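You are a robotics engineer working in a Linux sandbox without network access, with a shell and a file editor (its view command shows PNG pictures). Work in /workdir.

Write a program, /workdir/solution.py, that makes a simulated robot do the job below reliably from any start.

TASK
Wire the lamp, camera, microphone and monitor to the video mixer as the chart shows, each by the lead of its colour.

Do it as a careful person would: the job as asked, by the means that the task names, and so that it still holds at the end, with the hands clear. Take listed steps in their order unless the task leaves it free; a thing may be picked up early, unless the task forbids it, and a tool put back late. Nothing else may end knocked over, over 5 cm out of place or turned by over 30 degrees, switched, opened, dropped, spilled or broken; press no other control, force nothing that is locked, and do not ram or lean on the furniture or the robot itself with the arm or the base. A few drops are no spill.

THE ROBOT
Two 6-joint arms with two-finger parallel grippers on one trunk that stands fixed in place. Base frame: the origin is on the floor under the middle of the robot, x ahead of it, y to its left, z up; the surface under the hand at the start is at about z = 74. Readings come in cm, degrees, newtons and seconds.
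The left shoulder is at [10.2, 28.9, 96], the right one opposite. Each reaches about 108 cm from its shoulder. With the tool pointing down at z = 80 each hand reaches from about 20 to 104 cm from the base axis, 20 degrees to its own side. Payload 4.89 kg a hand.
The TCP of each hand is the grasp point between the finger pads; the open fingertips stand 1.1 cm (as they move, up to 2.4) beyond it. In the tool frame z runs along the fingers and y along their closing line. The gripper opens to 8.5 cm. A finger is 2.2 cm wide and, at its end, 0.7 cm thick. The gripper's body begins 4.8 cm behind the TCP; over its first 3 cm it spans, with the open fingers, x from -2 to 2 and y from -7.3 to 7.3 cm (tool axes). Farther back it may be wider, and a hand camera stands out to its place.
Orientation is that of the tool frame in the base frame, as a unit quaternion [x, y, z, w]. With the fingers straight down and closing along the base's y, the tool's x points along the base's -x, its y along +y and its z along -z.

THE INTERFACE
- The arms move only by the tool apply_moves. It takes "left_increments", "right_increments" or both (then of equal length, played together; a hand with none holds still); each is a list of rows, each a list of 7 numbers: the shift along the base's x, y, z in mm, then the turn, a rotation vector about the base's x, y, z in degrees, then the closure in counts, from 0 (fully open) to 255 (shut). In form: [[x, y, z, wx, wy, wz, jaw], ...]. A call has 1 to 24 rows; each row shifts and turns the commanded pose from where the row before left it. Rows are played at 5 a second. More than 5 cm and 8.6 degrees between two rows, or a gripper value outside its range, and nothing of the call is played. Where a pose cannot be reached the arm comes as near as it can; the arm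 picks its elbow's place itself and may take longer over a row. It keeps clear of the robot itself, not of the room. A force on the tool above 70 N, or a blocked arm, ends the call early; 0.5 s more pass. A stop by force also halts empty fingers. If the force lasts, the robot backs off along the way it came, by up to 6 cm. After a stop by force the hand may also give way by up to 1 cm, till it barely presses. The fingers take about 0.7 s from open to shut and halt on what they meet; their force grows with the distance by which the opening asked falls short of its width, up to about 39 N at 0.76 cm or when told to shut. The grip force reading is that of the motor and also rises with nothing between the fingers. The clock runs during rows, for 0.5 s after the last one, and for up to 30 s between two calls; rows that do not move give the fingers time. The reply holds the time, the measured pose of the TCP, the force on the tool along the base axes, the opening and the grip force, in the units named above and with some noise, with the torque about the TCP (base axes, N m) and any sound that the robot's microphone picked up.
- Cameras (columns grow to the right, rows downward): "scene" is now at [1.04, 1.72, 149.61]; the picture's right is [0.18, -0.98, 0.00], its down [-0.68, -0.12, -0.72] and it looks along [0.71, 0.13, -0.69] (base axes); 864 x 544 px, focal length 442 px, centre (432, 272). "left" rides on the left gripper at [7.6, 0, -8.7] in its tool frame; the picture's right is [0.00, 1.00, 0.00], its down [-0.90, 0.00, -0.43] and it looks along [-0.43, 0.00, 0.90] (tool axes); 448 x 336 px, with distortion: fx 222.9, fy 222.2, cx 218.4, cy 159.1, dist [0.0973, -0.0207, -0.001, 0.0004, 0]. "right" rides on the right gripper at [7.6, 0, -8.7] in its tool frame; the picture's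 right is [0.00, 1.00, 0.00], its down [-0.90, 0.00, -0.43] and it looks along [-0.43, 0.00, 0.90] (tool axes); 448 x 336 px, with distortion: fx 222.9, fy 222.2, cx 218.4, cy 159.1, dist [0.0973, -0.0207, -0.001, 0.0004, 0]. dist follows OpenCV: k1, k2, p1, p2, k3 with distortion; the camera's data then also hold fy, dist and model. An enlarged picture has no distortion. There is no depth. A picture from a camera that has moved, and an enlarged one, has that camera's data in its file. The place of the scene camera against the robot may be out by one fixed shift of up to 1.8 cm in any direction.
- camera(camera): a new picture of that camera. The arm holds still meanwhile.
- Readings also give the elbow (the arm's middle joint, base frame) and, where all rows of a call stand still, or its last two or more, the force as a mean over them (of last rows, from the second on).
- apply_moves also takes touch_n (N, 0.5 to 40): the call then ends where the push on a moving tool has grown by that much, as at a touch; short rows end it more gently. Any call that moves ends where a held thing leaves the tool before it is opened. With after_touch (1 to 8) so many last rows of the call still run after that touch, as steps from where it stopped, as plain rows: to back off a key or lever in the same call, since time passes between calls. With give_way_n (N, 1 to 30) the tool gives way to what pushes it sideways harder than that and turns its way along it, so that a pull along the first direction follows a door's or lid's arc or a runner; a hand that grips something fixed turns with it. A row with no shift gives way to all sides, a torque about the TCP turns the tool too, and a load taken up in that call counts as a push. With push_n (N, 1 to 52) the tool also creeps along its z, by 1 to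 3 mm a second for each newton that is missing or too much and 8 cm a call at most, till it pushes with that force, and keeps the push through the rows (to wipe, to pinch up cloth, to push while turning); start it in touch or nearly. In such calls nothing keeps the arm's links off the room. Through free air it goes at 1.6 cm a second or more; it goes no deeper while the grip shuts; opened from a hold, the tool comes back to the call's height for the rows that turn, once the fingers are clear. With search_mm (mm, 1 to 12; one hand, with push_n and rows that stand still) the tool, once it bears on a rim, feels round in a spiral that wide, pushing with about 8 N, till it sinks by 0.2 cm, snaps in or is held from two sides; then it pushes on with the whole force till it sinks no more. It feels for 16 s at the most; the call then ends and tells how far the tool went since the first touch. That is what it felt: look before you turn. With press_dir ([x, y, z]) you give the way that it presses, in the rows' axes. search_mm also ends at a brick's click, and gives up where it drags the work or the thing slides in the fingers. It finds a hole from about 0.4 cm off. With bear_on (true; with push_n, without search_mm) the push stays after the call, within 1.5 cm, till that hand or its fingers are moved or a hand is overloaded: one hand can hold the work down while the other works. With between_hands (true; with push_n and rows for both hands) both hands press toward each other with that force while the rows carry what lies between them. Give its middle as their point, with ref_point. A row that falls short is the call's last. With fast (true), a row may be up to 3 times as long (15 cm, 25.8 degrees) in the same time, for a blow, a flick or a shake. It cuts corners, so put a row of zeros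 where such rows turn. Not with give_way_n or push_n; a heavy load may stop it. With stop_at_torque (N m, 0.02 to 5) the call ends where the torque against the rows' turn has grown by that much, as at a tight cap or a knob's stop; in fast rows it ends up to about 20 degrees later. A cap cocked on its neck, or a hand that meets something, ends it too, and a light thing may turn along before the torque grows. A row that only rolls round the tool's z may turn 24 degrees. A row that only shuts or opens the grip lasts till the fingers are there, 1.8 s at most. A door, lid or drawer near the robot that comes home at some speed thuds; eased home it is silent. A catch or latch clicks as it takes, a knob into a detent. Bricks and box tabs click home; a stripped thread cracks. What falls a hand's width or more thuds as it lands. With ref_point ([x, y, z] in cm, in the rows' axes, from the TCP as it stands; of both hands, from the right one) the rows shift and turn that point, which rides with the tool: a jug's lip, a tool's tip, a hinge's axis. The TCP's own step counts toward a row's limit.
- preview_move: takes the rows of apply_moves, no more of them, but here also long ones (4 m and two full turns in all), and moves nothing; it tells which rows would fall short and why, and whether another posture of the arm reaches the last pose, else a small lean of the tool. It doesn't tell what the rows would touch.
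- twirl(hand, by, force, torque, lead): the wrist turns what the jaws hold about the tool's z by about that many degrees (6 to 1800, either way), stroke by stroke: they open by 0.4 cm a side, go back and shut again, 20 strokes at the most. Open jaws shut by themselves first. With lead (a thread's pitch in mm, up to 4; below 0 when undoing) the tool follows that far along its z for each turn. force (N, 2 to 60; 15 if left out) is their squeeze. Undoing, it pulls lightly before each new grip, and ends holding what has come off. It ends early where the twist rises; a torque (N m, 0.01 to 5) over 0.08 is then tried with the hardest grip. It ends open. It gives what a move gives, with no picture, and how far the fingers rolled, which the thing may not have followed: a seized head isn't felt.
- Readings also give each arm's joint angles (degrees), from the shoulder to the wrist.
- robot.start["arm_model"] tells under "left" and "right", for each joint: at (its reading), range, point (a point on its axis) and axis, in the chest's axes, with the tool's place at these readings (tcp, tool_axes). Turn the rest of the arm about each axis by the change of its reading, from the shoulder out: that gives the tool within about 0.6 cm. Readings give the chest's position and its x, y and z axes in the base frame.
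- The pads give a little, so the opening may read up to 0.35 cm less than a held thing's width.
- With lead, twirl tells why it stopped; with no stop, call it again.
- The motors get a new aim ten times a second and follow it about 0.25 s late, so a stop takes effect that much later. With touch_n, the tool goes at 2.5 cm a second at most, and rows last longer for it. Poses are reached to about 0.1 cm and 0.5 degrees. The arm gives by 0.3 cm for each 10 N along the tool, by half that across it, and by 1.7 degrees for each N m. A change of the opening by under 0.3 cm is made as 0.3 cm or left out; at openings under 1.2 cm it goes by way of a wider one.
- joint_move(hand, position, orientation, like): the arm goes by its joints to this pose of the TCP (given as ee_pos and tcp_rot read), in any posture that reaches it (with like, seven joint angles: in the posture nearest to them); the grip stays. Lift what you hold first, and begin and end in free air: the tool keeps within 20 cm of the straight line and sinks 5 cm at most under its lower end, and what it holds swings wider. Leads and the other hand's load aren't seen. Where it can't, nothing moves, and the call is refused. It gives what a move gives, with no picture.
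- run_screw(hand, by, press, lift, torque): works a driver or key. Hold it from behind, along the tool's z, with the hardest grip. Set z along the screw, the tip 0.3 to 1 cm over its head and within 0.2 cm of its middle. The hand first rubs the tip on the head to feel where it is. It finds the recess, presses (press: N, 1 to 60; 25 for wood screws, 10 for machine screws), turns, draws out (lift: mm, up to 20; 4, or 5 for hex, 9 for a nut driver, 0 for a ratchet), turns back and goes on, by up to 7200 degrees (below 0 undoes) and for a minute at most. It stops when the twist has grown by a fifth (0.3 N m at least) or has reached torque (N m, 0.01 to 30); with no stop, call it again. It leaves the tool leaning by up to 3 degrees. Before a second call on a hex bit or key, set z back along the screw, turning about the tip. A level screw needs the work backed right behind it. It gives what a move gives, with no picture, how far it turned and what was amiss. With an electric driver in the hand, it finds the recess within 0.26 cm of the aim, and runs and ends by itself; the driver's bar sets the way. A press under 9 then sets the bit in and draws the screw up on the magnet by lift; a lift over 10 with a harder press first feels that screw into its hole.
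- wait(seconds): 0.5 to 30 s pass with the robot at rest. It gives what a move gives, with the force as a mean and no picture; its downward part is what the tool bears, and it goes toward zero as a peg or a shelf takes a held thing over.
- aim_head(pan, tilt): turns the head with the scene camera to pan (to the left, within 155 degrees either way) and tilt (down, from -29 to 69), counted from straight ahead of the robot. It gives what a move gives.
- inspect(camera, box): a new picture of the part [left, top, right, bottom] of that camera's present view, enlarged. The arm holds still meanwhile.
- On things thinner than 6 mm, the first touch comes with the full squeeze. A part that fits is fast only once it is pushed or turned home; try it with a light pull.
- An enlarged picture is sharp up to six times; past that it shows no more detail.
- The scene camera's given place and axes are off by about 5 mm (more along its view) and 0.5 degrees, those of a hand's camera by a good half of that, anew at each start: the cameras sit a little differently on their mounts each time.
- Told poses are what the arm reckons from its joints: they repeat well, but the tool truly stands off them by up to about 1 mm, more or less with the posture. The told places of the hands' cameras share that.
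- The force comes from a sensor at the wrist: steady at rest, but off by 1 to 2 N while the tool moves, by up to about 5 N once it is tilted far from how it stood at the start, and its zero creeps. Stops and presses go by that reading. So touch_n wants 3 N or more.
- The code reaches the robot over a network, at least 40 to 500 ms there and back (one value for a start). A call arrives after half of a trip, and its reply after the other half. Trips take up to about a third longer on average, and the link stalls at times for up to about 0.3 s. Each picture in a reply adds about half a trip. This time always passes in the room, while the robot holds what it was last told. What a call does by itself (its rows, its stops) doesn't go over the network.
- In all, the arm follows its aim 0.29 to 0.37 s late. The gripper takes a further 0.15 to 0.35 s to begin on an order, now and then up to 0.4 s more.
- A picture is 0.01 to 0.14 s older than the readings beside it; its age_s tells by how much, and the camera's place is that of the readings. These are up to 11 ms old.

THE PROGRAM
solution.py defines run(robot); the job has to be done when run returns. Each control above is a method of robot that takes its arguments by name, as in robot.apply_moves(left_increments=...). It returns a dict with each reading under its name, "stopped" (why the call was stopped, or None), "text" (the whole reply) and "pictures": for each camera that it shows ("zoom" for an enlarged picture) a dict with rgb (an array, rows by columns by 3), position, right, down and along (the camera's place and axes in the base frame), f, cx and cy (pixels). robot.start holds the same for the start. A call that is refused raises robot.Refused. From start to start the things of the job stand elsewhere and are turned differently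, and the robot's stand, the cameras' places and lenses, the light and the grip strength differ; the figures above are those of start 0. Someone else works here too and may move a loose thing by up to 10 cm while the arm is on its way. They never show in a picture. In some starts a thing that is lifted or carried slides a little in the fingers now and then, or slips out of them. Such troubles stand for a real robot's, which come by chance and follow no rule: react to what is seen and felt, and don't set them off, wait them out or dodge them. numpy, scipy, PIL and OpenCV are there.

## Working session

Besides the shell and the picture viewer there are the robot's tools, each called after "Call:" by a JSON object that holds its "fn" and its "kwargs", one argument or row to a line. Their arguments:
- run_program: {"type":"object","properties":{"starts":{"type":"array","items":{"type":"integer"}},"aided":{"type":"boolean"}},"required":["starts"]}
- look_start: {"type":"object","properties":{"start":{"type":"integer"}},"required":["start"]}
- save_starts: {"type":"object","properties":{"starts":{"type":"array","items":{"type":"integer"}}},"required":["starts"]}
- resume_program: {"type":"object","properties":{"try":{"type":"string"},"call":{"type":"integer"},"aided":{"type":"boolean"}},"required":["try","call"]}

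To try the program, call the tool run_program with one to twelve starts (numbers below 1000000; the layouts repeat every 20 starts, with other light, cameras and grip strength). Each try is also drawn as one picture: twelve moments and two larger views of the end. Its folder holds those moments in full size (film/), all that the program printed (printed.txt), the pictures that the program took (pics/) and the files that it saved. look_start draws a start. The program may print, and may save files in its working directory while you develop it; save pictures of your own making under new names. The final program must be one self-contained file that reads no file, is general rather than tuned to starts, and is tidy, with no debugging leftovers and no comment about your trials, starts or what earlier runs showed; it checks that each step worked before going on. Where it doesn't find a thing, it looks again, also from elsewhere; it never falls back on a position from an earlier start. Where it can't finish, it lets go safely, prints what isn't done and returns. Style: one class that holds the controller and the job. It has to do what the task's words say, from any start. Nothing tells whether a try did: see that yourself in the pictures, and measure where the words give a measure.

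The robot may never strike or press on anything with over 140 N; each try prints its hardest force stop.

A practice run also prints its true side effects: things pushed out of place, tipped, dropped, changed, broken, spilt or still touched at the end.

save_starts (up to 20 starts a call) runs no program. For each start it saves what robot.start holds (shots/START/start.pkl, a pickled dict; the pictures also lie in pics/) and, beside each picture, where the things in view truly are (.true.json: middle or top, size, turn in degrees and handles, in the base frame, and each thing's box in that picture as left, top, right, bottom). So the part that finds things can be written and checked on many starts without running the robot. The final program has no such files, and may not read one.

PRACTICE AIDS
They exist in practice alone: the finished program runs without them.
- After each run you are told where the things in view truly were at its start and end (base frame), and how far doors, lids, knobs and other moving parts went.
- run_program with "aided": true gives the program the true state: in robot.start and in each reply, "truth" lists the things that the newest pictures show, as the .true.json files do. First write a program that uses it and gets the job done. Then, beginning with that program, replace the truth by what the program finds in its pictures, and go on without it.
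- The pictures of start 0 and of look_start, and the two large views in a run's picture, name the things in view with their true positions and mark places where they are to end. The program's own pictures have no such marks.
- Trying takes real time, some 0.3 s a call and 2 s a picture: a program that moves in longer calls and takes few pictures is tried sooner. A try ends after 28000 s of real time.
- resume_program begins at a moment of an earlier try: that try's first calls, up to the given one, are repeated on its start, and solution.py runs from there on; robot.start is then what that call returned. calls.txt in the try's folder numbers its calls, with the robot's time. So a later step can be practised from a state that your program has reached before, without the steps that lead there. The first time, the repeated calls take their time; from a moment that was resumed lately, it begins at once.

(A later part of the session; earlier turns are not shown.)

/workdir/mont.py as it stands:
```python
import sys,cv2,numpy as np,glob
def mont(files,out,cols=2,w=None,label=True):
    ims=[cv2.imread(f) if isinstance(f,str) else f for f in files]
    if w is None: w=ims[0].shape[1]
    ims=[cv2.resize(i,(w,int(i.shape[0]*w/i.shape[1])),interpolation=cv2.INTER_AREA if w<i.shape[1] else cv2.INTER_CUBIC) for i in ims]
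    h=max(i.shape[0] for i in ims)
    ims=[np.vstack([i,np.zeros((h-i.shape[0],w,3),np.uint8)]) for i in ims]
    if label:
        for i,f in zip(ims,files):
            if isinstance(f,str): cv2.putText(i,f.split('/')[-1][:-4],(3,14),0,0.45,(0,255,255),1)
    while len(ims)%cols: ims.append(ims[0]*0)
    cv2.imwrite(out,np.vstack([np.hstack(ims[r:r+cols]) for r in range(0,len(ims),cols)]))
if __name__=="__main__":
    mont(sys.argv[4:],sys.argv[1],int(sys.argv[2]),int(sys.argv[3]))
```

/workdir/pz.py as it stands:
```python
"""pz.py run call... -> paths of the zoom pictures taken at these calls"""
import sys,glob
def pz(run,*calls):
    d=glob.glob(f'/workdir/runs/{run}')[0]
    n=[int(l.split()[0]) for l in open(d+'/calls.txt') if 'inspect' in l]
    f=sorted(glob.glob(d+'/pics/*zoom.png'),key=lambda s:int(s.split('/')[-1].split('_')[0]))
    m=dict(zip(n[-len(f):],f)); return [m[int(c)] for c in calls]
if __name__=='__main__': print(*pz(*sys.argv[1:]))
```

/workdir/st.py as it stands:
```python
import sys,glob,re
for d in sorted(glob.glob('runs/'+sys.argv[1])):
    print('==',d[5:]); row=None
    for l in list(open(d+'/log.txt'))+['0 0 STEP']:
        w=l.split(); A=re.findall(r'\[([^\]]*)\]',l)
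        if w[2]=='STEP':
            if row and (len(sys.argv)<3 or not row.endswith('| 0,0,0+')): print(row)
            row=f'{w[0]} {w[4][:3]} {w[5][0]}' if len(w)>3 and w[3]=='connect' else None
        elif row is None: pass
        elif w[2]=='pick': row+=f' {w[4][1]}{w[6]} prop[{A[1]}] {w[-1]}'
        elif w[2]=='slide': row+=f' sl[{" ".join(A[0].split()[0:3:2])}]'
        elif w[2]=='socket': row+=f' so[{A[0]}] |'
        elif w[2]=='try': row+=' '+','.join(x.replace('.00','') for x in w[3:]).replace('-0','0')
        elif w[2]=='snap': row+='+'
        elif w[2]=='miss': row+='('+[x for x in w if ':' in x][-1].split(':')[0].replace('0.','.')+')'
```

Call:
{"fn": "run_program", "kwargs": {
  "starts": [365,366,371,372,373,375,376,378,379,362]
}}

```text
start 365: the program ran to its end; ended at 569 s after 276 calls; force stops 0; side effects: none; picture: runs/025_start365/film.png
truly, at the start (base frame, cm): red lead middle [75.5, 36.8, 74.3]; red plug middle [64.6, 42.6, 74.6], turned -84.0 degrees; red plug middle [66.1, 28.7, 74.6], turned -84.0 degrees; blue lead middle [72.7, 4.5, 75.1]; blue plug middle [72.8, 10.5, 74.6], turned -111.0 degrees; blue plug middle [67.7, -2.6, 74.6], turned -111.0 degrees; yellow lead middle [70.6, -0.2, 74.3]; yellow plug middle [58.1, -0.8, 74.6], turned -121.0 degrees; yellow plug middle [65.3, 11.2, 74.6], turned -121.0 degrees; green lead middle [71.4, -24.4, 74.3]; green plug middle [61.6, -31.0, 74.6], turned -93.0 degrees; green plug middle [62.3, -17.0, 74.6], turned -93.0 degrees; field monitor middle [80.9, -24.7, 83.0], turned -89.0 degrees; desk microphone middle [81.5, -12.0, 84.0], turned -90.0 degrees; video lamp middle [83.6, 36.9, 84.3], turned -88.0 degrees; video camera middle [87.9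, 23.9, 82.0], turned -92.0 degrees
truly, at the end (base frame, cm): red lead middle [76.6, 26.9, 80.3]; red plug middle [81.6, 13.0, 80.3], turned -90.0 degrees; red plug middle [76.5, 36.6, 77.1], turned 96.0 degrees; blue lead middle [79.9, 13.4, 81.7]; blue plug middle [81.6, 8.9, 80.4], turned -90.0 degrees; blue plug middle [80.3, 24.1, 77.0], turned 88.0 degrees; yellow lead middle [72.4, -5.2, 78.0]; yellow plug middle [81.6, 1.0, 80.1], turned -91.0 degrees; yellow plug middle [74.7, -12.0, 77.0], turned 91.0 degrees; green lead middle [77.1, -11.6, 81.0]; green plug middle [73.8, -24.8, 77.0], turned 90.0 degrees; green plug middle [81.6, -3.1, 80.4], turned -90.0 degrees; brown carton right bottom flap middle [61.5, 81.5, 74.6], turned to -0.0 degrees (shut 90.0, open 0.0)
truly, parts that move: brown carton right bottom flap turns from 90 (shut) to 0 (open) degrees: -0 at the start, -0 to -0 on the way, -0 at the end
All four leads are plugged in.

start 366: the program ran to its end; ended at 489 s after 265 calls; force stops 0; side effects: fk blue lead a on the floor; fk blue lead b on the floor; picture: runs/025_start366/film.png
truly, at the start (base frame, cm): red lead middle [72.4, 28.3, 74.5]; red plug middle [67.3, 30.0, 74.6], turned -93.0 degrees; red plug middle [66.6, 16.0, 74.6], turned -93.0 degrees; blue lead middle [70.1, 11.9, 74.5]; blue plug middle [66.0, 24.5, 74.6], turned -123.0 degrees; blue plug middle [58.4, 12.8, 74.6], turned -123.0 degrees; yellow lead middle [75.3, 4.6, 74.3]; yellow plug middle [64.6, -1.9, 74.6], turned -93.0 degrees; yellow plug middle [65.2, 12.1, 74.6], turned -93.0 degrees; green lead middle [70.6, -23.7, 74.3]; green plug middle [63.0, -31.2, 74.6], turned -73.0 degrees; green plug middle [59.0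, -17.8, 74.6], turned -73.0 degrees; field monitor middle [81.1, -24.6, 83.0], turned -89.0 degrees; desk microphone middle [79.3, -11.6, 84.0], turned -91.0 degrees; video lamp middle [80.1, 36.9, 84.2], turned -87.0 degrees; video camera middle [79.6, 23.6, 82.0], turned -87.0 degrees
truly, at the end (base frame, cm): red lead middle [74.4, 25.5, 79.7]; red plug middle [73.1, 36.6, 76.9], turned 93.0 degrees; red plug middle [78.9, 13.2, 80.3], turned -89.0 degrees; blue lead middle [49.5, 44.8, 0.5]; blue plug middle [38.2, 39.0, 0.6], turned 53.0 degrees; blue plug middle [45.2, 60.6, 0.6], turned 24.0 degrees; yellow lead middle [75.9, -3.3, 82.2]; yellow plug middle [72.4, -11.5, 77.0], turned 89.0 degrees; yellow plug middle [79.2, 1.2, 80.1], turned -89.0 degrees; green lead middle [75.5, -14.2, 81.4]; green plug middle [74.0, -24.7, 77.0], turned 91.0 degrees; green plug middle [79.2, -2.8, 80.4], turned -89.0 degrees; brown carton right bottom flap middle [61.5, 81.5, 74.6], turned to -0.0 degrees (shut 90.0, open 0.0)
truly, parts that move: brown carton right bottom flap turns from 90 (shut) to 0 (open) degrees: -0 at the start, -0 to -0 on the way, -0 at the end
CAMERA lead: the blue plug does not show clearly
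Not plugged in: CAMERA lead at the device, CAMERA lead at the mixer

start 371: the program ran to its end; ended at 542 s after 300 calls; force stops 0; side effects: none; picture: runs/025_start371/film.png
truly, at the start (base frame, cm): red lead middle [75.7, 36.3, 74.3]; red plug middle [71.9, 45.9, 74.6], turned -117.0 degrees; red plug middle [65.5, 33.4, 74.6], turned -117.0 degrees; blue lead middle [68.6, 23.7, 74.3]; blue plug middle [58.7, 32.7, 74.6], turned -91.0 degrees; blue plug middle [58.5, 18.7, 74.6], turned -91.0 degrees; yellow lead middle [75.1, -15.3, 75.0]; yellow plug middle [65.3, -23.6, 74.6], turned -120.0 degrees; yellow plug middle [72.3, -11.5, 74.6], turned -120.0 degrees; green lead middle [73.0, -24.1, 74.3]; green plug middle [68.0, -30.7, 74.6], turned -70.0 degrees; green plug middle [63.1, -17.6, 74.6], turned -70.0 degrees; field monitor middle [80.7, -24.5, 83.0], turned -86.0 degrees; video lamp middle [83.3, 36.6, 84.2], turned -94.0 degrees; desk microphone middle [83.3, -11.7, 84.0], turned -91.0 degrees; video camera middle [83.2, 23.8, 82.0], turned -89.0 degrees
truly, at the end (base frame, cm): red lead middle [74.3, 26.5, 80.1]; red plug middle [79.6, 13.5, 80.3], turned -90.0 degrees; red plug middle [76.2, 37.0, 77.0], turned 89.0 degrees; blue lead middle [77.3, 15.6, 84.3]; blue plug middle [75.6, 23.6, 77.0], turned 92.0 degrees; blue plug middle [79.6, 9.5, 80.3], turned -90.0 degrees; yellow lead middle [75.4, -3.2, 77.9]; yellow plug middle [76.4, -11.6, 77.0], turned 89.0 degrees; yellow plug middle [79.6, 1.5, 80.1], turned -90.0 degrees; green lead middle [76.1, -13.9, 82.1]; green plug middle [73.6, -24.9, 77.1], turned 93.0 degrees; green plug middle [79.6, -2.5, 80.4], turned -90.0 degrees
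truly, parts that move: brown carton right bottom flap turns from 90 (shut) to 0 (open) degrees: -0 at the start, -0 to -0 on the way, -0 at the end; brown carton right wall turns from 90 (shut) to 0 (open) degrees: 2 at the start, 2 to 2 on the way, 2 at the end
MIC lead: the fingers missed the yellow plug
MIC lead: the fingers missed the yellow plug
All four leads are plugged in.

start 372: the program ran to its end; ended at 699 s after 355 calls; force stops 0; side effects: none; picture: runs/025_start372/film.png
truly, at the start (base frame, cm): red lead middle [72.3, 39.6, 74.3]; red plug middle [65.4, 49.9, 74.6], turned -112.0 degrees; red plug middle [60.2, 36.9, 74.6], turned -112.0 degrees; blue lead middle [74.1, 19.7, 74.6]; blue plug middle [71.1, 26.0, 74.6], turned -110.0 degrees; blue plug middle [66.4, 12.8, 74.6], turned -110.0 degrees; yellow lead middle [73.2, -3.2, 74.3]; yellow plug middle [61.2, -6.8, 74.6], turned -107.0 degrees; yellow plug middle [65.4, 6.6, 74.6], turned -107.0 degrees; green lead middle [67.6, -18.7, 74.3]; green plug middle [60.3, -28.6, 74.6], turned -71.0 degrees; green plug middle [55.7, -15.4, 74.6], turned -71.0 degrees; video lamp middle [79.4, 41.7, 84.3], turned -86.0 degrees; video camera middle [81.7, 28.4, 82.0], turned -92.0 degrees; field monitor middle [81.8, -20.7, 83.0], turned -97.0 degrees; desk microphone middle [84.2, -6.9, 84.0], turned -89.0 degrees
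truly, at the end (base frame, cm): red lead middle [72.0, 30.5, 80.0]; red plug middle [78.4, 17.9, 80.3], turned -89.0 degrees; red plug middle [72.5, 41.1, 77.0], turned 97.0 degrees; blue lead middle [76.0, 21.4, 81.8]; blue plug middle [70.2, 25.8, 75.3], turned -114.0 degrees; blue plug middle [78.4, 13.9, 80.4], turned -91.0 degrees; yellow lead middle [77.7, -4.5, 79.6]; yellow plug middle [78.5, 5.9, 80.1], turned -89.0 degrees; yellow plug middle [77.4, -7.0, 77.0], turned 91.0 degrees; green lead middle [76.9, -7.3, 79.2]; green plug middle [74.8, -19.7, 77.0], turned 82.0 degrees; green plug middle [78.4, 1.9, 80.4], turned -90.0 degrees
truly, parts that move: brown carton right bottom flap turns from 90 (shut) to 0 (open) degrees: -0 at the start, -0 to -0 on the way, -0 at the end
MONITOR lead: the green plug does not show clearly
All four leads are plugged in.

start 373: the program ran to its end; ended at 564 s after 281 calls; force stops 0; side effects: none; picture: runs/025_start373/film.png
truly, at the start (base frame, cm): red lead middle [72.8, 36.7, 74.3]; red plug middle [64.9, 45.7, 74.6], turned -92.0 degrees; red plug middle [64.6, 31.7, 74.6], turned -92.0 degrees; blue lead middle [68.5, 22.1, 74.5]; blue plug middle [55.9, 25.1, 74.6], turned -52.0 degrees; blue plug middle [64.5, 14.0, 74.6], turned -52.0 degrees; yellow lead middle [75.6, -12.3, 74.3]; yellow plug middle [67.3, -21.8, 74.6], turned -75.0 degrees; yellow plug middle [63.8, -8.2, 74.6], turned -75.0 degrees; green lead middle [67.7, -18.1, 74.3]; green plug middle [60.1, -27.8, 74.6], turned -72.0 degrees; green plug middle [55.8, -14.5, 74.6], turned -72.0 degrees; video lamp middle [82.0, 36.4, 84.2], turned -84.0 degrees; video camera middle [80.2, 23.5, 82.0],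 turned -92.0 degrees; desk microphone middle [81.6, -12.0, 84.1], turned -90.0 degrees; red tape gun middle [72.4, 60.4, 76.9], turned 10.0 degrees
truly, at the end (base frame, cm): red lead middle [76.1, 23.4, 79.9]; red plug middle [75.0, 35.7, 77.0], turned 97.0 degrees; red plug middle [78.4, 12.6, 80.3], turned -86.0 degrees; blue lead middle [73.2, 14.1, 82.3]; blue plug middle [72.7, 23.7, 77.0], turned 89.0 degrees; blue plug middle [78.7, 8.6, 80.4], turned -87.0 degrees; yellow lead middle [76.9, -4.5, 84.2]; yellow plug middle [74.8, -11.9, 77.0], turned 90.0 degrees; yellow plug middle [79.0, 0.6, 80.1], turned -87.0 degrees; green lead middle [75.7, -11.7, 79.0]; green plug middle [76.0, -25.1, 77.0], turned 90.0 degrees; green plug middle [79.2, -3.4, 80.4], turned -88.0 degrees; brown carton right bottom flap middle [61.5, 81.5, 74.6], turned to -0.0 degrees (shut 90.0, open 0.0)
truly, parts that move: brown carton right bottom flap turns from 90 (shut) to 0 (open) degrees: -0 at the start, -0 to -0 on the way, -0 at the end; brown carton right wall turns from 90 (shut) to 0 (open) degrees: 2 at the start, 2 to 2 on the way, 2 at the end
All four leads are plugged in.

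start 375: the program ran to its end; ended at 809 s after 452 calls; force stops 0; side effects: none; picture: runs/025_start375/film.png
truly, at the start (base frame, cm): red lead middle [79.8, 37.7, 74.3]; red plug middle [73.1, 48.2, 74.6], turned -113.0 degrees; red plug middle [67.6, 35.3, 74.6], turned -113.0 degrees; blue lead middle [78.4, 5.6, 74.3]; blue plug middle [72.5, 16.5, 74.6], turned -117.0 degrees; blue plug middle [66.2, 4.0, 74.6], turned -117.0 degrees; yellow lead middle [85.0, -0.4, 74.3]; yellow plug middle [75.7, -8.8, 74.7], turned -81.0 degrees; yellow plug middle [73.7, 5.0, 74.6], turned -82.0 degrees; green lead middle [77.9, -10.9, 74.3]; green plug middle [73.2, -22.3, 74.6], turned -57.0 degrees; green plug middle [65.5, -10.6, 74.6], turned -57.0 degrees; video lamp middle [88.8, 41.9, 84.3], turned -89.0 degrees; video camera middle [89.1, 28.6, 82.1], turned -90.0 degrees; field monitor middle [89.2, -21.0, 83.0], turned -98.0 degrees; red tape gun middle [77.4, 65.4, 76.9], turned 10.0 degrees
truly, at the end (base frame, cm): red lead middle [81.5, 31.5, 82.5]; red plug middle [85.8, 18.2, 80.3], turned -88.0 degrees; red plug middle [83.2, 41.9, 77.0], turned 91.0 degrees; blue lead middle [80.2, 17.6, 78.8]; blue plug middle [85.9, 14.2, 80.4], turned -88.0 degrees; blue plug middle [81.5, 28.6, 77.0], turned 91.0 degrees; yellow lead middle [79.7, -2.3, 79.3]; yellow plug middle [86.2, 6.2, 80.1], turned -88.0 degrees; yellow plug middle [85.3, -6.5, 77.0], turned 91.0 degrees; green lead middle [83.2, -7.6, 80.2]; green plug middle [82.1, -19.9, 77.0], turned 80.0 degrees; green plug middle [86.3, 2.2, 80.4], turned -88.0 degrees
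truly, parts that move: brown carton right wall turns from 90 (shut) to 0 (open) degrees: 2 at the start, 2 to 2 on the way, 2 at the end
MIC lead: the left hand fell short
LAMP lead: the plug did not go in
All four leads are plugged in.

start 376: the program ran to its end; ended at 547 s after 305 calls; force stops 0; side effects: none; picture: runs/025_start376/film.png
truly, at the start (base frame, cm): red lead middle [73.2, 37.8, 74.3]; red plug middle [61.1, 40.6, 74.6], turned -69.0 degrees; red plug middle [66.2, 27.6, 74.6], turned -69.0 degrees; blue lead middle [70.8, 14.7, 74.3]; blue plug middle [59.9, 20.6, 74.6], turned -84.0 degrees; blue plug middle [61.4, 6.6, 74.6], turned -84.0 degrees; yellow lead middle [79.8, 12.4, 74.4]; yellow plug middle [74.3, 1.1, 74.6], turned -60.0 degrees; yellow plug middle [67.3, 13.2, 74.6], turned -61.0 degrees; green lead middle [77.7, -18.5, 74.3]; green plug middle [72.1, -21.5, 74.6], turned -81.0 degrees; green plug middle [70.0, -7.7, 74.6], turned -81.0 degrees; field monitor middle [85.4, -24.4, 83.0], turned -92.0 degrees; desk microphone middle [86.5, -12.0, 84.0], turned -90.0 degrees; video camera middle [87.0, 24.0, 82.0], turned -90.0 degrees
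truly, at the end (base frame, cm): red lead middle [79.8, 24.7, 78.9]; red plug middle [85.4, 13.6, 80.3], turned -91.0 degrees; red plug middle [85.9, 35.6, 77.0], turned 113.0 degrees; blue lead middle [79.9, 19.8, 79.6]; blue plug middle [79.3, 24.0, 77.0], turned 92.0 degrees; blue plug middle [85.2, 9.6, 80.4], turned -92.0 degrees; yellow lead middle [82.6, -2.4, 79.7]; yellow plug middle [79.7, -12.0, 77.0], turned 90.0 degrees; yellow plug middle [85.0, 1.6, 80.4], turned -91.0 degrees; green lead middle [79.5, -12.3, 78.2]; green plug middle [78.4, -24.2, 77.0], turned 88.0 degrees; green plug middle [84.8, -2.4, 80.3], turned -92.0 degrees
truly, parts that move: brown carton right bottom flap turns from 90 (shut) to 0 (open) degrees: -0 at the start, -0 to -0 on the way, -0 at the end
LAMP lead: the red plug does not show clearly
All four leads are plugged in.

start 378: the program ran to its end; ended at 759 s after 456 calls; force stops 0; side effects: none; picture: runs/025_start378/film.png
truly, at the start (base frame, cm): red lead middle [68.5, 41.6, 74.3]; red plug middle [57.8, 47.8, 74.6], turned -86.0 degrees; red plug middle [58.9, 33.8, 74.6], turned -86.0 degrees; blue lead middle [68.8, 7.6, 74.4]; blue plug middle [58.3, 10.5, 74.6], turned -80.0 degrees; blue plug middle [60.7, -3.3, 74.6], turned -80.0 degrees; yellow lead middle [72.8, 1.0, 75.1]; yellow plug middle [69.1, -1.4, 74.6], turned -76.0 degrees; yellow plug middle [65.7, 12.2, 74.6], turned -76.0 degrees; green lead middle [67.1, -16.4, 74.3]; green plug middle [56.8, -23.3, 74.6], turned -91.0 degrees; green plug middle [56.9, -9.3, 74.6], turned -91.0 degrees; field monitor middle [81.6, -25.5, 83.0], turned -97.0 degrees; video lamp middle [82.2, 36.5, 84.2], turned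 -86.0 degrees; video camera middle [82.0, 24.0, 82.0], turned -90.0 degrees; desk microphone middle [83.3, -11.2, 84.0], turned -91.0 degrees
truly, at the end (base frame, cm): red lead middle [75.6, 23.9, 83.5]; red plug middle [75.1, 36.0, 77.0], turned 95.0 degrees; red plug middle [77.7, 13.0, 80.3], turned -90.0 degrees; blue lead middle [72.4, 12.5, 77.6]; blue plug middle [74.4, 24.0, 77.0], turned 91.0 degrees; blue plug middle [77.7, 8.9, 80.4], turned -90.0 degrees; yellow lead middle [73.6, -0.6, 80.0]; yellow plug middle [77.7, 1.0, 80.1], turned -180.0 degrees; yellow plug middle [75.6, -11.3, 77.0], turned -111.0 degrees; green lead middle [70.0, -13.7, 79.2]; green plug middle [77.7, -3.0, 80.4], turned -91.0 degrees; green plug middle [74.6, -24.7, 77.0], turned 83.0 degrees
truly, parts that move: brown carton right wall turns from 90 (shut) to 0 (open) degrees: 2 at the start, 2 to 2 on the way, 2 at the end; brown carton back bottom flap turns from 90 (shut) to 0 (open) degrees: 0 at the start, 0 to 0 on the way, 0 at the end
MIC lead: the plug did not go in
MIC lead: the fingers closed to 1.68 cm on the yellow plug
MIC lead: the plug did not go in
All four leads are plugged in.

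start 379: the program ran to its end; ended at 428 s after 258 calls; force stops 0; side effects: none; picture: runs/025_start379/film.png
truly, at the start (base frame, cm): red lead middle [74.6, 37.8, 74.3]; red plug middle [66.4, 47.1, 74.6], turned -104.0 degrees; red plug middle [63.0, 33.5, 74.6], turned -104.0 degrees; blue lead middle [77.5, 15.3, 74.4]; blue plug middle [67.1, 19.8, 74.6], turned -76.0 degrees; blue plug middle [70.4, 6.2, 74.6], turned -76.0 degrees; yellow lead middle [75.4, 4.1, 74.3]; yellow plug middle [63.6, -0.2, 74.6], turned -104.0 degrees; yellow plug middle [66.9, 13.4, 74.6], turned -104.0 degrees; green lead middle [71.6, -17.4, 74.3]; green plug middle [63.3, -26.5, 74.6], turned -77.0 degrees; green plug middle [60.1, -12.9, 74.6], turned -77.0 degrees; video lamp middle [85.9, 36.9, 84.2], turned -97.0 degrees; video camera middle [87.9, 23.6, 82.0], turned -89.0 degrees; red tape gun middle [77.4, 60.4, 76.9], turned 10.0 degrees; video mixer middle [87.7, 5.7, 76.4], turned -88.0 degrees
truly, at the end (base frame, cm): red lead middle [80.8, 26.8, 81.7]; red plug middle [78.9, 37.7, 77.0], turned 84.0 degrees; red plug middle [84.6, 13.6, 80.3], turned -88.0 degrees; blue lead middle [80.2, 20.3, 78.2]; blue plug middle [84.7, 9.6, 80.4], turned -88.0 degrees; blue plug middle [80.3, 23.5, 77.0], turned 91.0 degrees; yellow lead middle [82.1, -9.4, 80.1]; yellow plug middle [84.9, 1.6, 80.1], turned 0.0 degrees; yellow plug middle [84.4, -11.2, 77.0], turned 88.0 degrees; green lead middle [80.9, -14.6, 79.0]; green plug middle [85.0, -2.4, 80.4], turned -89.0 degrees; green plug middle [81.1, -24.5, 76.9], turned 90.0 degrees
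truly, parts that move: brown carton right wall turns from 90 (shut) to 0 (open) degrees: 2 at the start, 2 to 2 on the way, 2 at the end
All four leads are plugged in.

start 362: the program ran to its end; ended at 504 s after 276 calls; force stops 0; side effects: none; picture: runs/025_start362/film.png
truly, at the start (base frame, cm): red lead middle [75.5, 28.0, 74.4]; red plug middle [70.3, 34.2, 74.6], turned -119.0 degrees; red plug middle [63.5, 21.9, 74.6], turned -119.0 degrees; blue lead middle [71.7, 21.1, 74.3]; blue plug middle [62.3, 29.1, 74.6], turned -96.0 degrees; blue plug middle [60.9, 15.2, 74.6], turned -96.0 degrees; yellow lead middle [78.8, 1.6, 74.3]; yellow plug middle [70.5, -3.2, 74.6], turned -89.0 degrees; yellow plug middle [70.2, 10.8, 74.6], turned -89.0 degrees; green lead middle [82.6, -19.3, 74.3]; green plug middle [74.8, -28.9, 74.6], turned -74.0 degrees; green plug middle [70.8, -15.5, 74.6], turned -74.0 degrees; field monitor middle [86.4, -19.0, 83.1], turned -90.0 degrees; video camera middle [87.0, 29.0, 82.0], turned -90.0 degrees; desk microphone middle [86.5, -7.0, 84.0], turned -90.0 degrees; video lamp middle [89.7, 42.1, 84.2], turned -81.0 degrees
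truly, at the end (base frame, cm): red lead middle [81.3, 28.2, 79.2]; red plug middle [82.7, 40.9, 77.0], turned 100.0 degrees; red plug middle [85.0, 17.8, 80.3], turned -83.0 degrees; blue lead middle [80.1, 22.7, 78.9]; blue plug middle [85.5, 13.9, 80.4], turned -84.0 degrees; blue plug middle [79.4, 29.0, 77.0], turned 90.0 degrees; yellow lead middle [83.7, 0.7, 81.5]; yellow plug middle [79.7, -7.0, 77.0], turned 90.0 degrees; yellow plug middle [86.5, 5.9, 80.1], turned -83.0 degrees; green lead middle [81.0, -6.4, 78.2]; green plug middle [79.5, -19.0, 76.9], turned 89.0 degrees; green plug middle [87.0, 1.9, 80.4], turned -83.0 degrees
All four leads are plugged in.
```

```bash
cd /workdir && python st.py '025_*' x | sed 's/ sl\[[^]]*\]//' | cut -c1-260; for d in runs/025_start3{66,72,76}; do echo == $d; grep -E "STEP|TROUBLE|track|seated|SOUND|pulled" $d/log.txt | sed 's/ t[0-9]* / /; s/\.[0-9]* / /g' | cut -c1-110; done; grep snap runs/025_start376/log.txt | tail -2
```

```text
== 025_start362
192 MON T r34 prop[-0 0.01 -0.07 -0.08 0.29] 0.47 so[0.07 0.05 0] | 0,0,0(-.02) 0,2,0+
== 025_start365
== 025_start366
88 CAM F l20 prop[1.18 -0.12 -2.01 -21.65 77.05] 0.09
== 025_start371
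== 025_start372
228 MON T r34 prop[0.08 -0.03 0.91 -0.06 -5.11] 0.14
== 025_start373
220 MIC T r34 prop[-0 -0 -0.06 -0.1 -0.23] 0.44 so[0.64 -0.01 0] | 0,0,0(.14) 0,2,0(.02) 0,-2,0+
== 025_start375
204 LAM F l20 prop[-0.08 0.09 -0.08 -0.1 0.63] 0.49 so[0 0 -0.04] | 0,0,0(2.19)
== 025_start376
116 LAM F l38 prop[-0.74 -0.31 0.28 -11.21 19.47] 0.25
194 MON T r34 prop[-0 -0.01 -0.03 0.03 -0.5] 0.48 so[0 0 0] | 0,0,0(.05) 0,2,0+
== 025_start378
114 MIC F r20 prop[0 0.01 0.02 -0.13 0.93] 0.46 so[0 0 0.04] | 0,0,0(2.42)
292 MIC T r34 prop[0.03 -0.12 0.48 3.12 -8.87] 0.38
322 MIC T l34 prop[0.04 -0.14 0.78 3.64 -17.93] 0.34 so[0.12 -0.08 0] | 0,0,0(-.04) 0,2,0(-.02) 0,-2,0(-.06) 0,4,0(-.01) 0,-4,0(-.06) 1.60,0,0(-.04) -1.60,0,0(-.03) 0,6,0(-.05) 0,-6,0(.04)
387 MIC T r34 prop[0.01 0.01 0.06 -0.17 2.08] 0.43 so[0.32 0.04 0] | 0,0,0(1.01) 0,0,5(.70) 0,0,-5(.14) 0,2,0(.07) 0,-2,0(1.00) 0,-2,-5+
== 025_start379
218 MIC T r34 prop[0.01 -0 0.09 -0.17 4.84] 0.43 so[0.12 -0.04 0] | 0,0,0(.00) 0,2,0(-.01) 0,-2,0(.03) 0,4,0+
== runs/025_start366
32 STEP free MIC [65 11 74 177 0] <left True -20 0 0 0> ((MIXER, 0, 20))
50 pulled True [-0 0 0.4] [48 11 77 0 20 0]
62 STEP connect MONITOR False [62 -31 74 196 0] <right False 20 0 0 0>
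88 STEP connect CAMERA False [46 11 74 168 0] <left False 20 0 0 0>
95 TROUBLE the blue plug does not show clearly
99 STEP connect MIC False [64 -2 74 209 0] <right False 20 0 0 0>
127 STEP shift LAMP [67 29 74 177 0] <left True 0 0 0 0> [56 29 77 0 -0 0]
143 STEP connect LAMP False [56 29 74 170 0] <left False 20 0 0 0>
169 STEP shift CAMERA [65 23 74 119 0] <left True 0 0 0 0> [54 23 77 0 -0 0]
185 STEP connect LAMP True [63 14 74 166 0] <left True 34 0 0 0>
186 SOUND left heard: thud, thud, thud [72 5 91 1 15 0]
211 STEP connect MONITOR True [58 -17 74 216 0] <right True 34 0 0 0>
237 STEP connect MIC True [53 14 74 157 0] <left True 34 0 0 0>
265 seated? MONITOR True 0.50
== runs/025_start372
32 STEP free MIC [65 6 74 162 0] <right True -20 0 0 0> ((MIXER, 0, 8))
49 pulled True [0 0 -0.9] [48 6 77 0 20 0]
61 STEP free LAMP [60 36 74 158 0] <right True -20 0 35 0> ((LAMP, 0, 5))
79 pulled True [1 0 -0.9] [43 36 77 35 20 0]
92 STEP connect MIC False [52 6 74 186 0] <right False 20 0 0 0>
121 STEP connect LAMP False [55 36 74 169 0] <left False 20 0 0 0>
148 STEP connect MONITOR False [60 -28 74 199 0] <right False 20 0 0 0>
174 STEP connect CAMERA False [66 12 74 160 0] <left False 20 0 0 0>
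201 STEP connect LAMP True [64 49 74 99 0] <left True 34 0 0 0>
228 STEP connect MONITOR True [54 -14 74 346 0] <right True 34 0 0 0>
235 TROUBLE the green plug does not show clearly
239 STEP shift MONITOR [54 -14 74 346 0] <right True 0 0 0 0> [55 -19 77 100 -0 0]
256 STEP connect MIC True [60 -7 74 141 0] <right True 34 0 0 0>
284 STEP connect MONITOR True [54 -22 74 235 0] <right True 34 0 0 0>
311 track MIC 0 [0 0 0 0]
311 STEP shift CAMERA [70 25 74 156 0] <left True -20 0 35 0> [56 25 77 35 20 0]
317 SOUND left heard: pop [70 25 76 11 20 0]
327 track MIC 0 [0 0 0 0]
327 seated? CAMERA False 0.52
327 STEP connect CAMERA True [69 28 74 24 0] <left True 34 0 0 0>
355 track MIC 0 [0 0 0 0]
355 seated? CAMERA False 0.54
== runs/025_start376
32 STEP free MIC [74 1 74 210 0] <right True -35 0 0 0> ((MIXER, 0, 20))
49 pulled True [1 0 1.5] [56 1 77 0 35 0]
61 STEP connect MONITOR False [71 -21 74 188 0] <right False 4 0 0 0>
88 STEP connect MIC False [58 1 74 180 0] <left False 20 0 0 0>
116 STEP connect LAMP False [61 40 74 29 0] <left False 38 0 0 0>
122 TROUBLE the red plug does not show clearly
125 STEP connect CAMERA False [59 20 74 186 0] <left False 20 0 0 0>
151 STEP shift LAMP [66 27 74 201 0] <left True 0 0 0 0> [61 27 77 0 -0 0]
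167 STEP connect LAMP False [60 27 74 183 0] <left False 38 0 0 0>
194 STEP connect MONITOR True [68 -6 74 233 0] <right True 34 0 0 0>
223 STEP connect LAMP True [59 40 74 247 0] <left True 34 0 0 0>
250 STEP connect MIC True [65 13 74 148 0] <left True 34 0 0 0>
279 STEP connect CAMERA True [62 8 74 212 0] <left True 34 0 0 0>
273 t495 snap 0.41:2 0.49:4 0.82:3 0.87:6 0.91:8 0.99:11 1.08:13 1.21:13 1.34:15 [-1.9 1 14.9] [-0.09 0.06 0]
299 t537 snap 0.30:5 0.33:6 0.47:8 0.53:11 0.63:14 1.01:11 [0 0.6 11.1] [-0.06 0.04 0]
```

```bash
cd /workdir && python mont.py my/a.png 3 530 runs/025_start366/sv_0{062,088,169,185}.jpg runs/025_start372/sv_0{228,311,327}.jpg runs/025_start376/sv_0{116,279}.jpg runs/025_start378/sv_0{292,322}.jpg $(python pz.py 025_start378 330); awk '$1>=175 && $1<=187' runs/025_start366/moves.txt | cut -c1-120
```

```text
175 l [65.6 24 76.9 -61.2 0 0] dev [0.01 0.05 0] [-0.1 0.2 -0.2] F [0 0 -0]
176 l [65.6 24 76.9 -61.2 0 0] dev [-0.01 -0.05 0.02] [0.3 -0 0.5] F [0 -1 -0]
177 l [65.6 24 77.4 -61.2 0 0] dev [-0 0.04 -0.04] [-0.3 -0.1 -0.1] F [1 -1 -0]
178 l [54.5 23.9 77.9 0 0 0] dev [0.02 -0 -0.02] [0 0.3 -0.1] F [1 -0 -1]
179 l [54.5 23.9 77.9 0 0 0] dev [-0.01 -0 0.07] [0 -0.2 -0.1] F [0 0 -0]
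180 l [54.5 23.9 77 0 0 0] dev [-0.02 -0.01 0.01] [0 0.1 0.2] F [0 -1 0]
181 l [54.5 23.9 77 0 0 0] dev [-0.02 -0.01 0.01] [0 0.1 0.2] F [0 -0 0]
182 l [54.5 23.9 82 0 0 0] dev [0.03 -0.03 -0.03] [0 0.1 -0.3] F [0 -0 -1]
183 l [38 58 103 0 0 0] dev [0.07 0.04 -0.04] [0 -0.5 0.2] F [1 -1 -0]
186 l [72.2 5 91.8 1.2 15 0] dev [-0.03 -0.1 0.01] [0.1 0.4 -0.4] F [-0 -1 -1] heard: thud, thud, thudTraceback (most recent call last):
  File "/workdir/pz.py", line 8, in <module>
    if __name__=='__main__': print(*pz(*sys.argv[1:]))
                                    ~~^^^^^^^^^^^^^^^
  File "/workdir/pz.py", line 7, in pz
    m=dict(zip(n[-len(f):],f)); return [m[int(c)] for c in calls]
                                        ~^^^^^^^^
KeyError: 330
```

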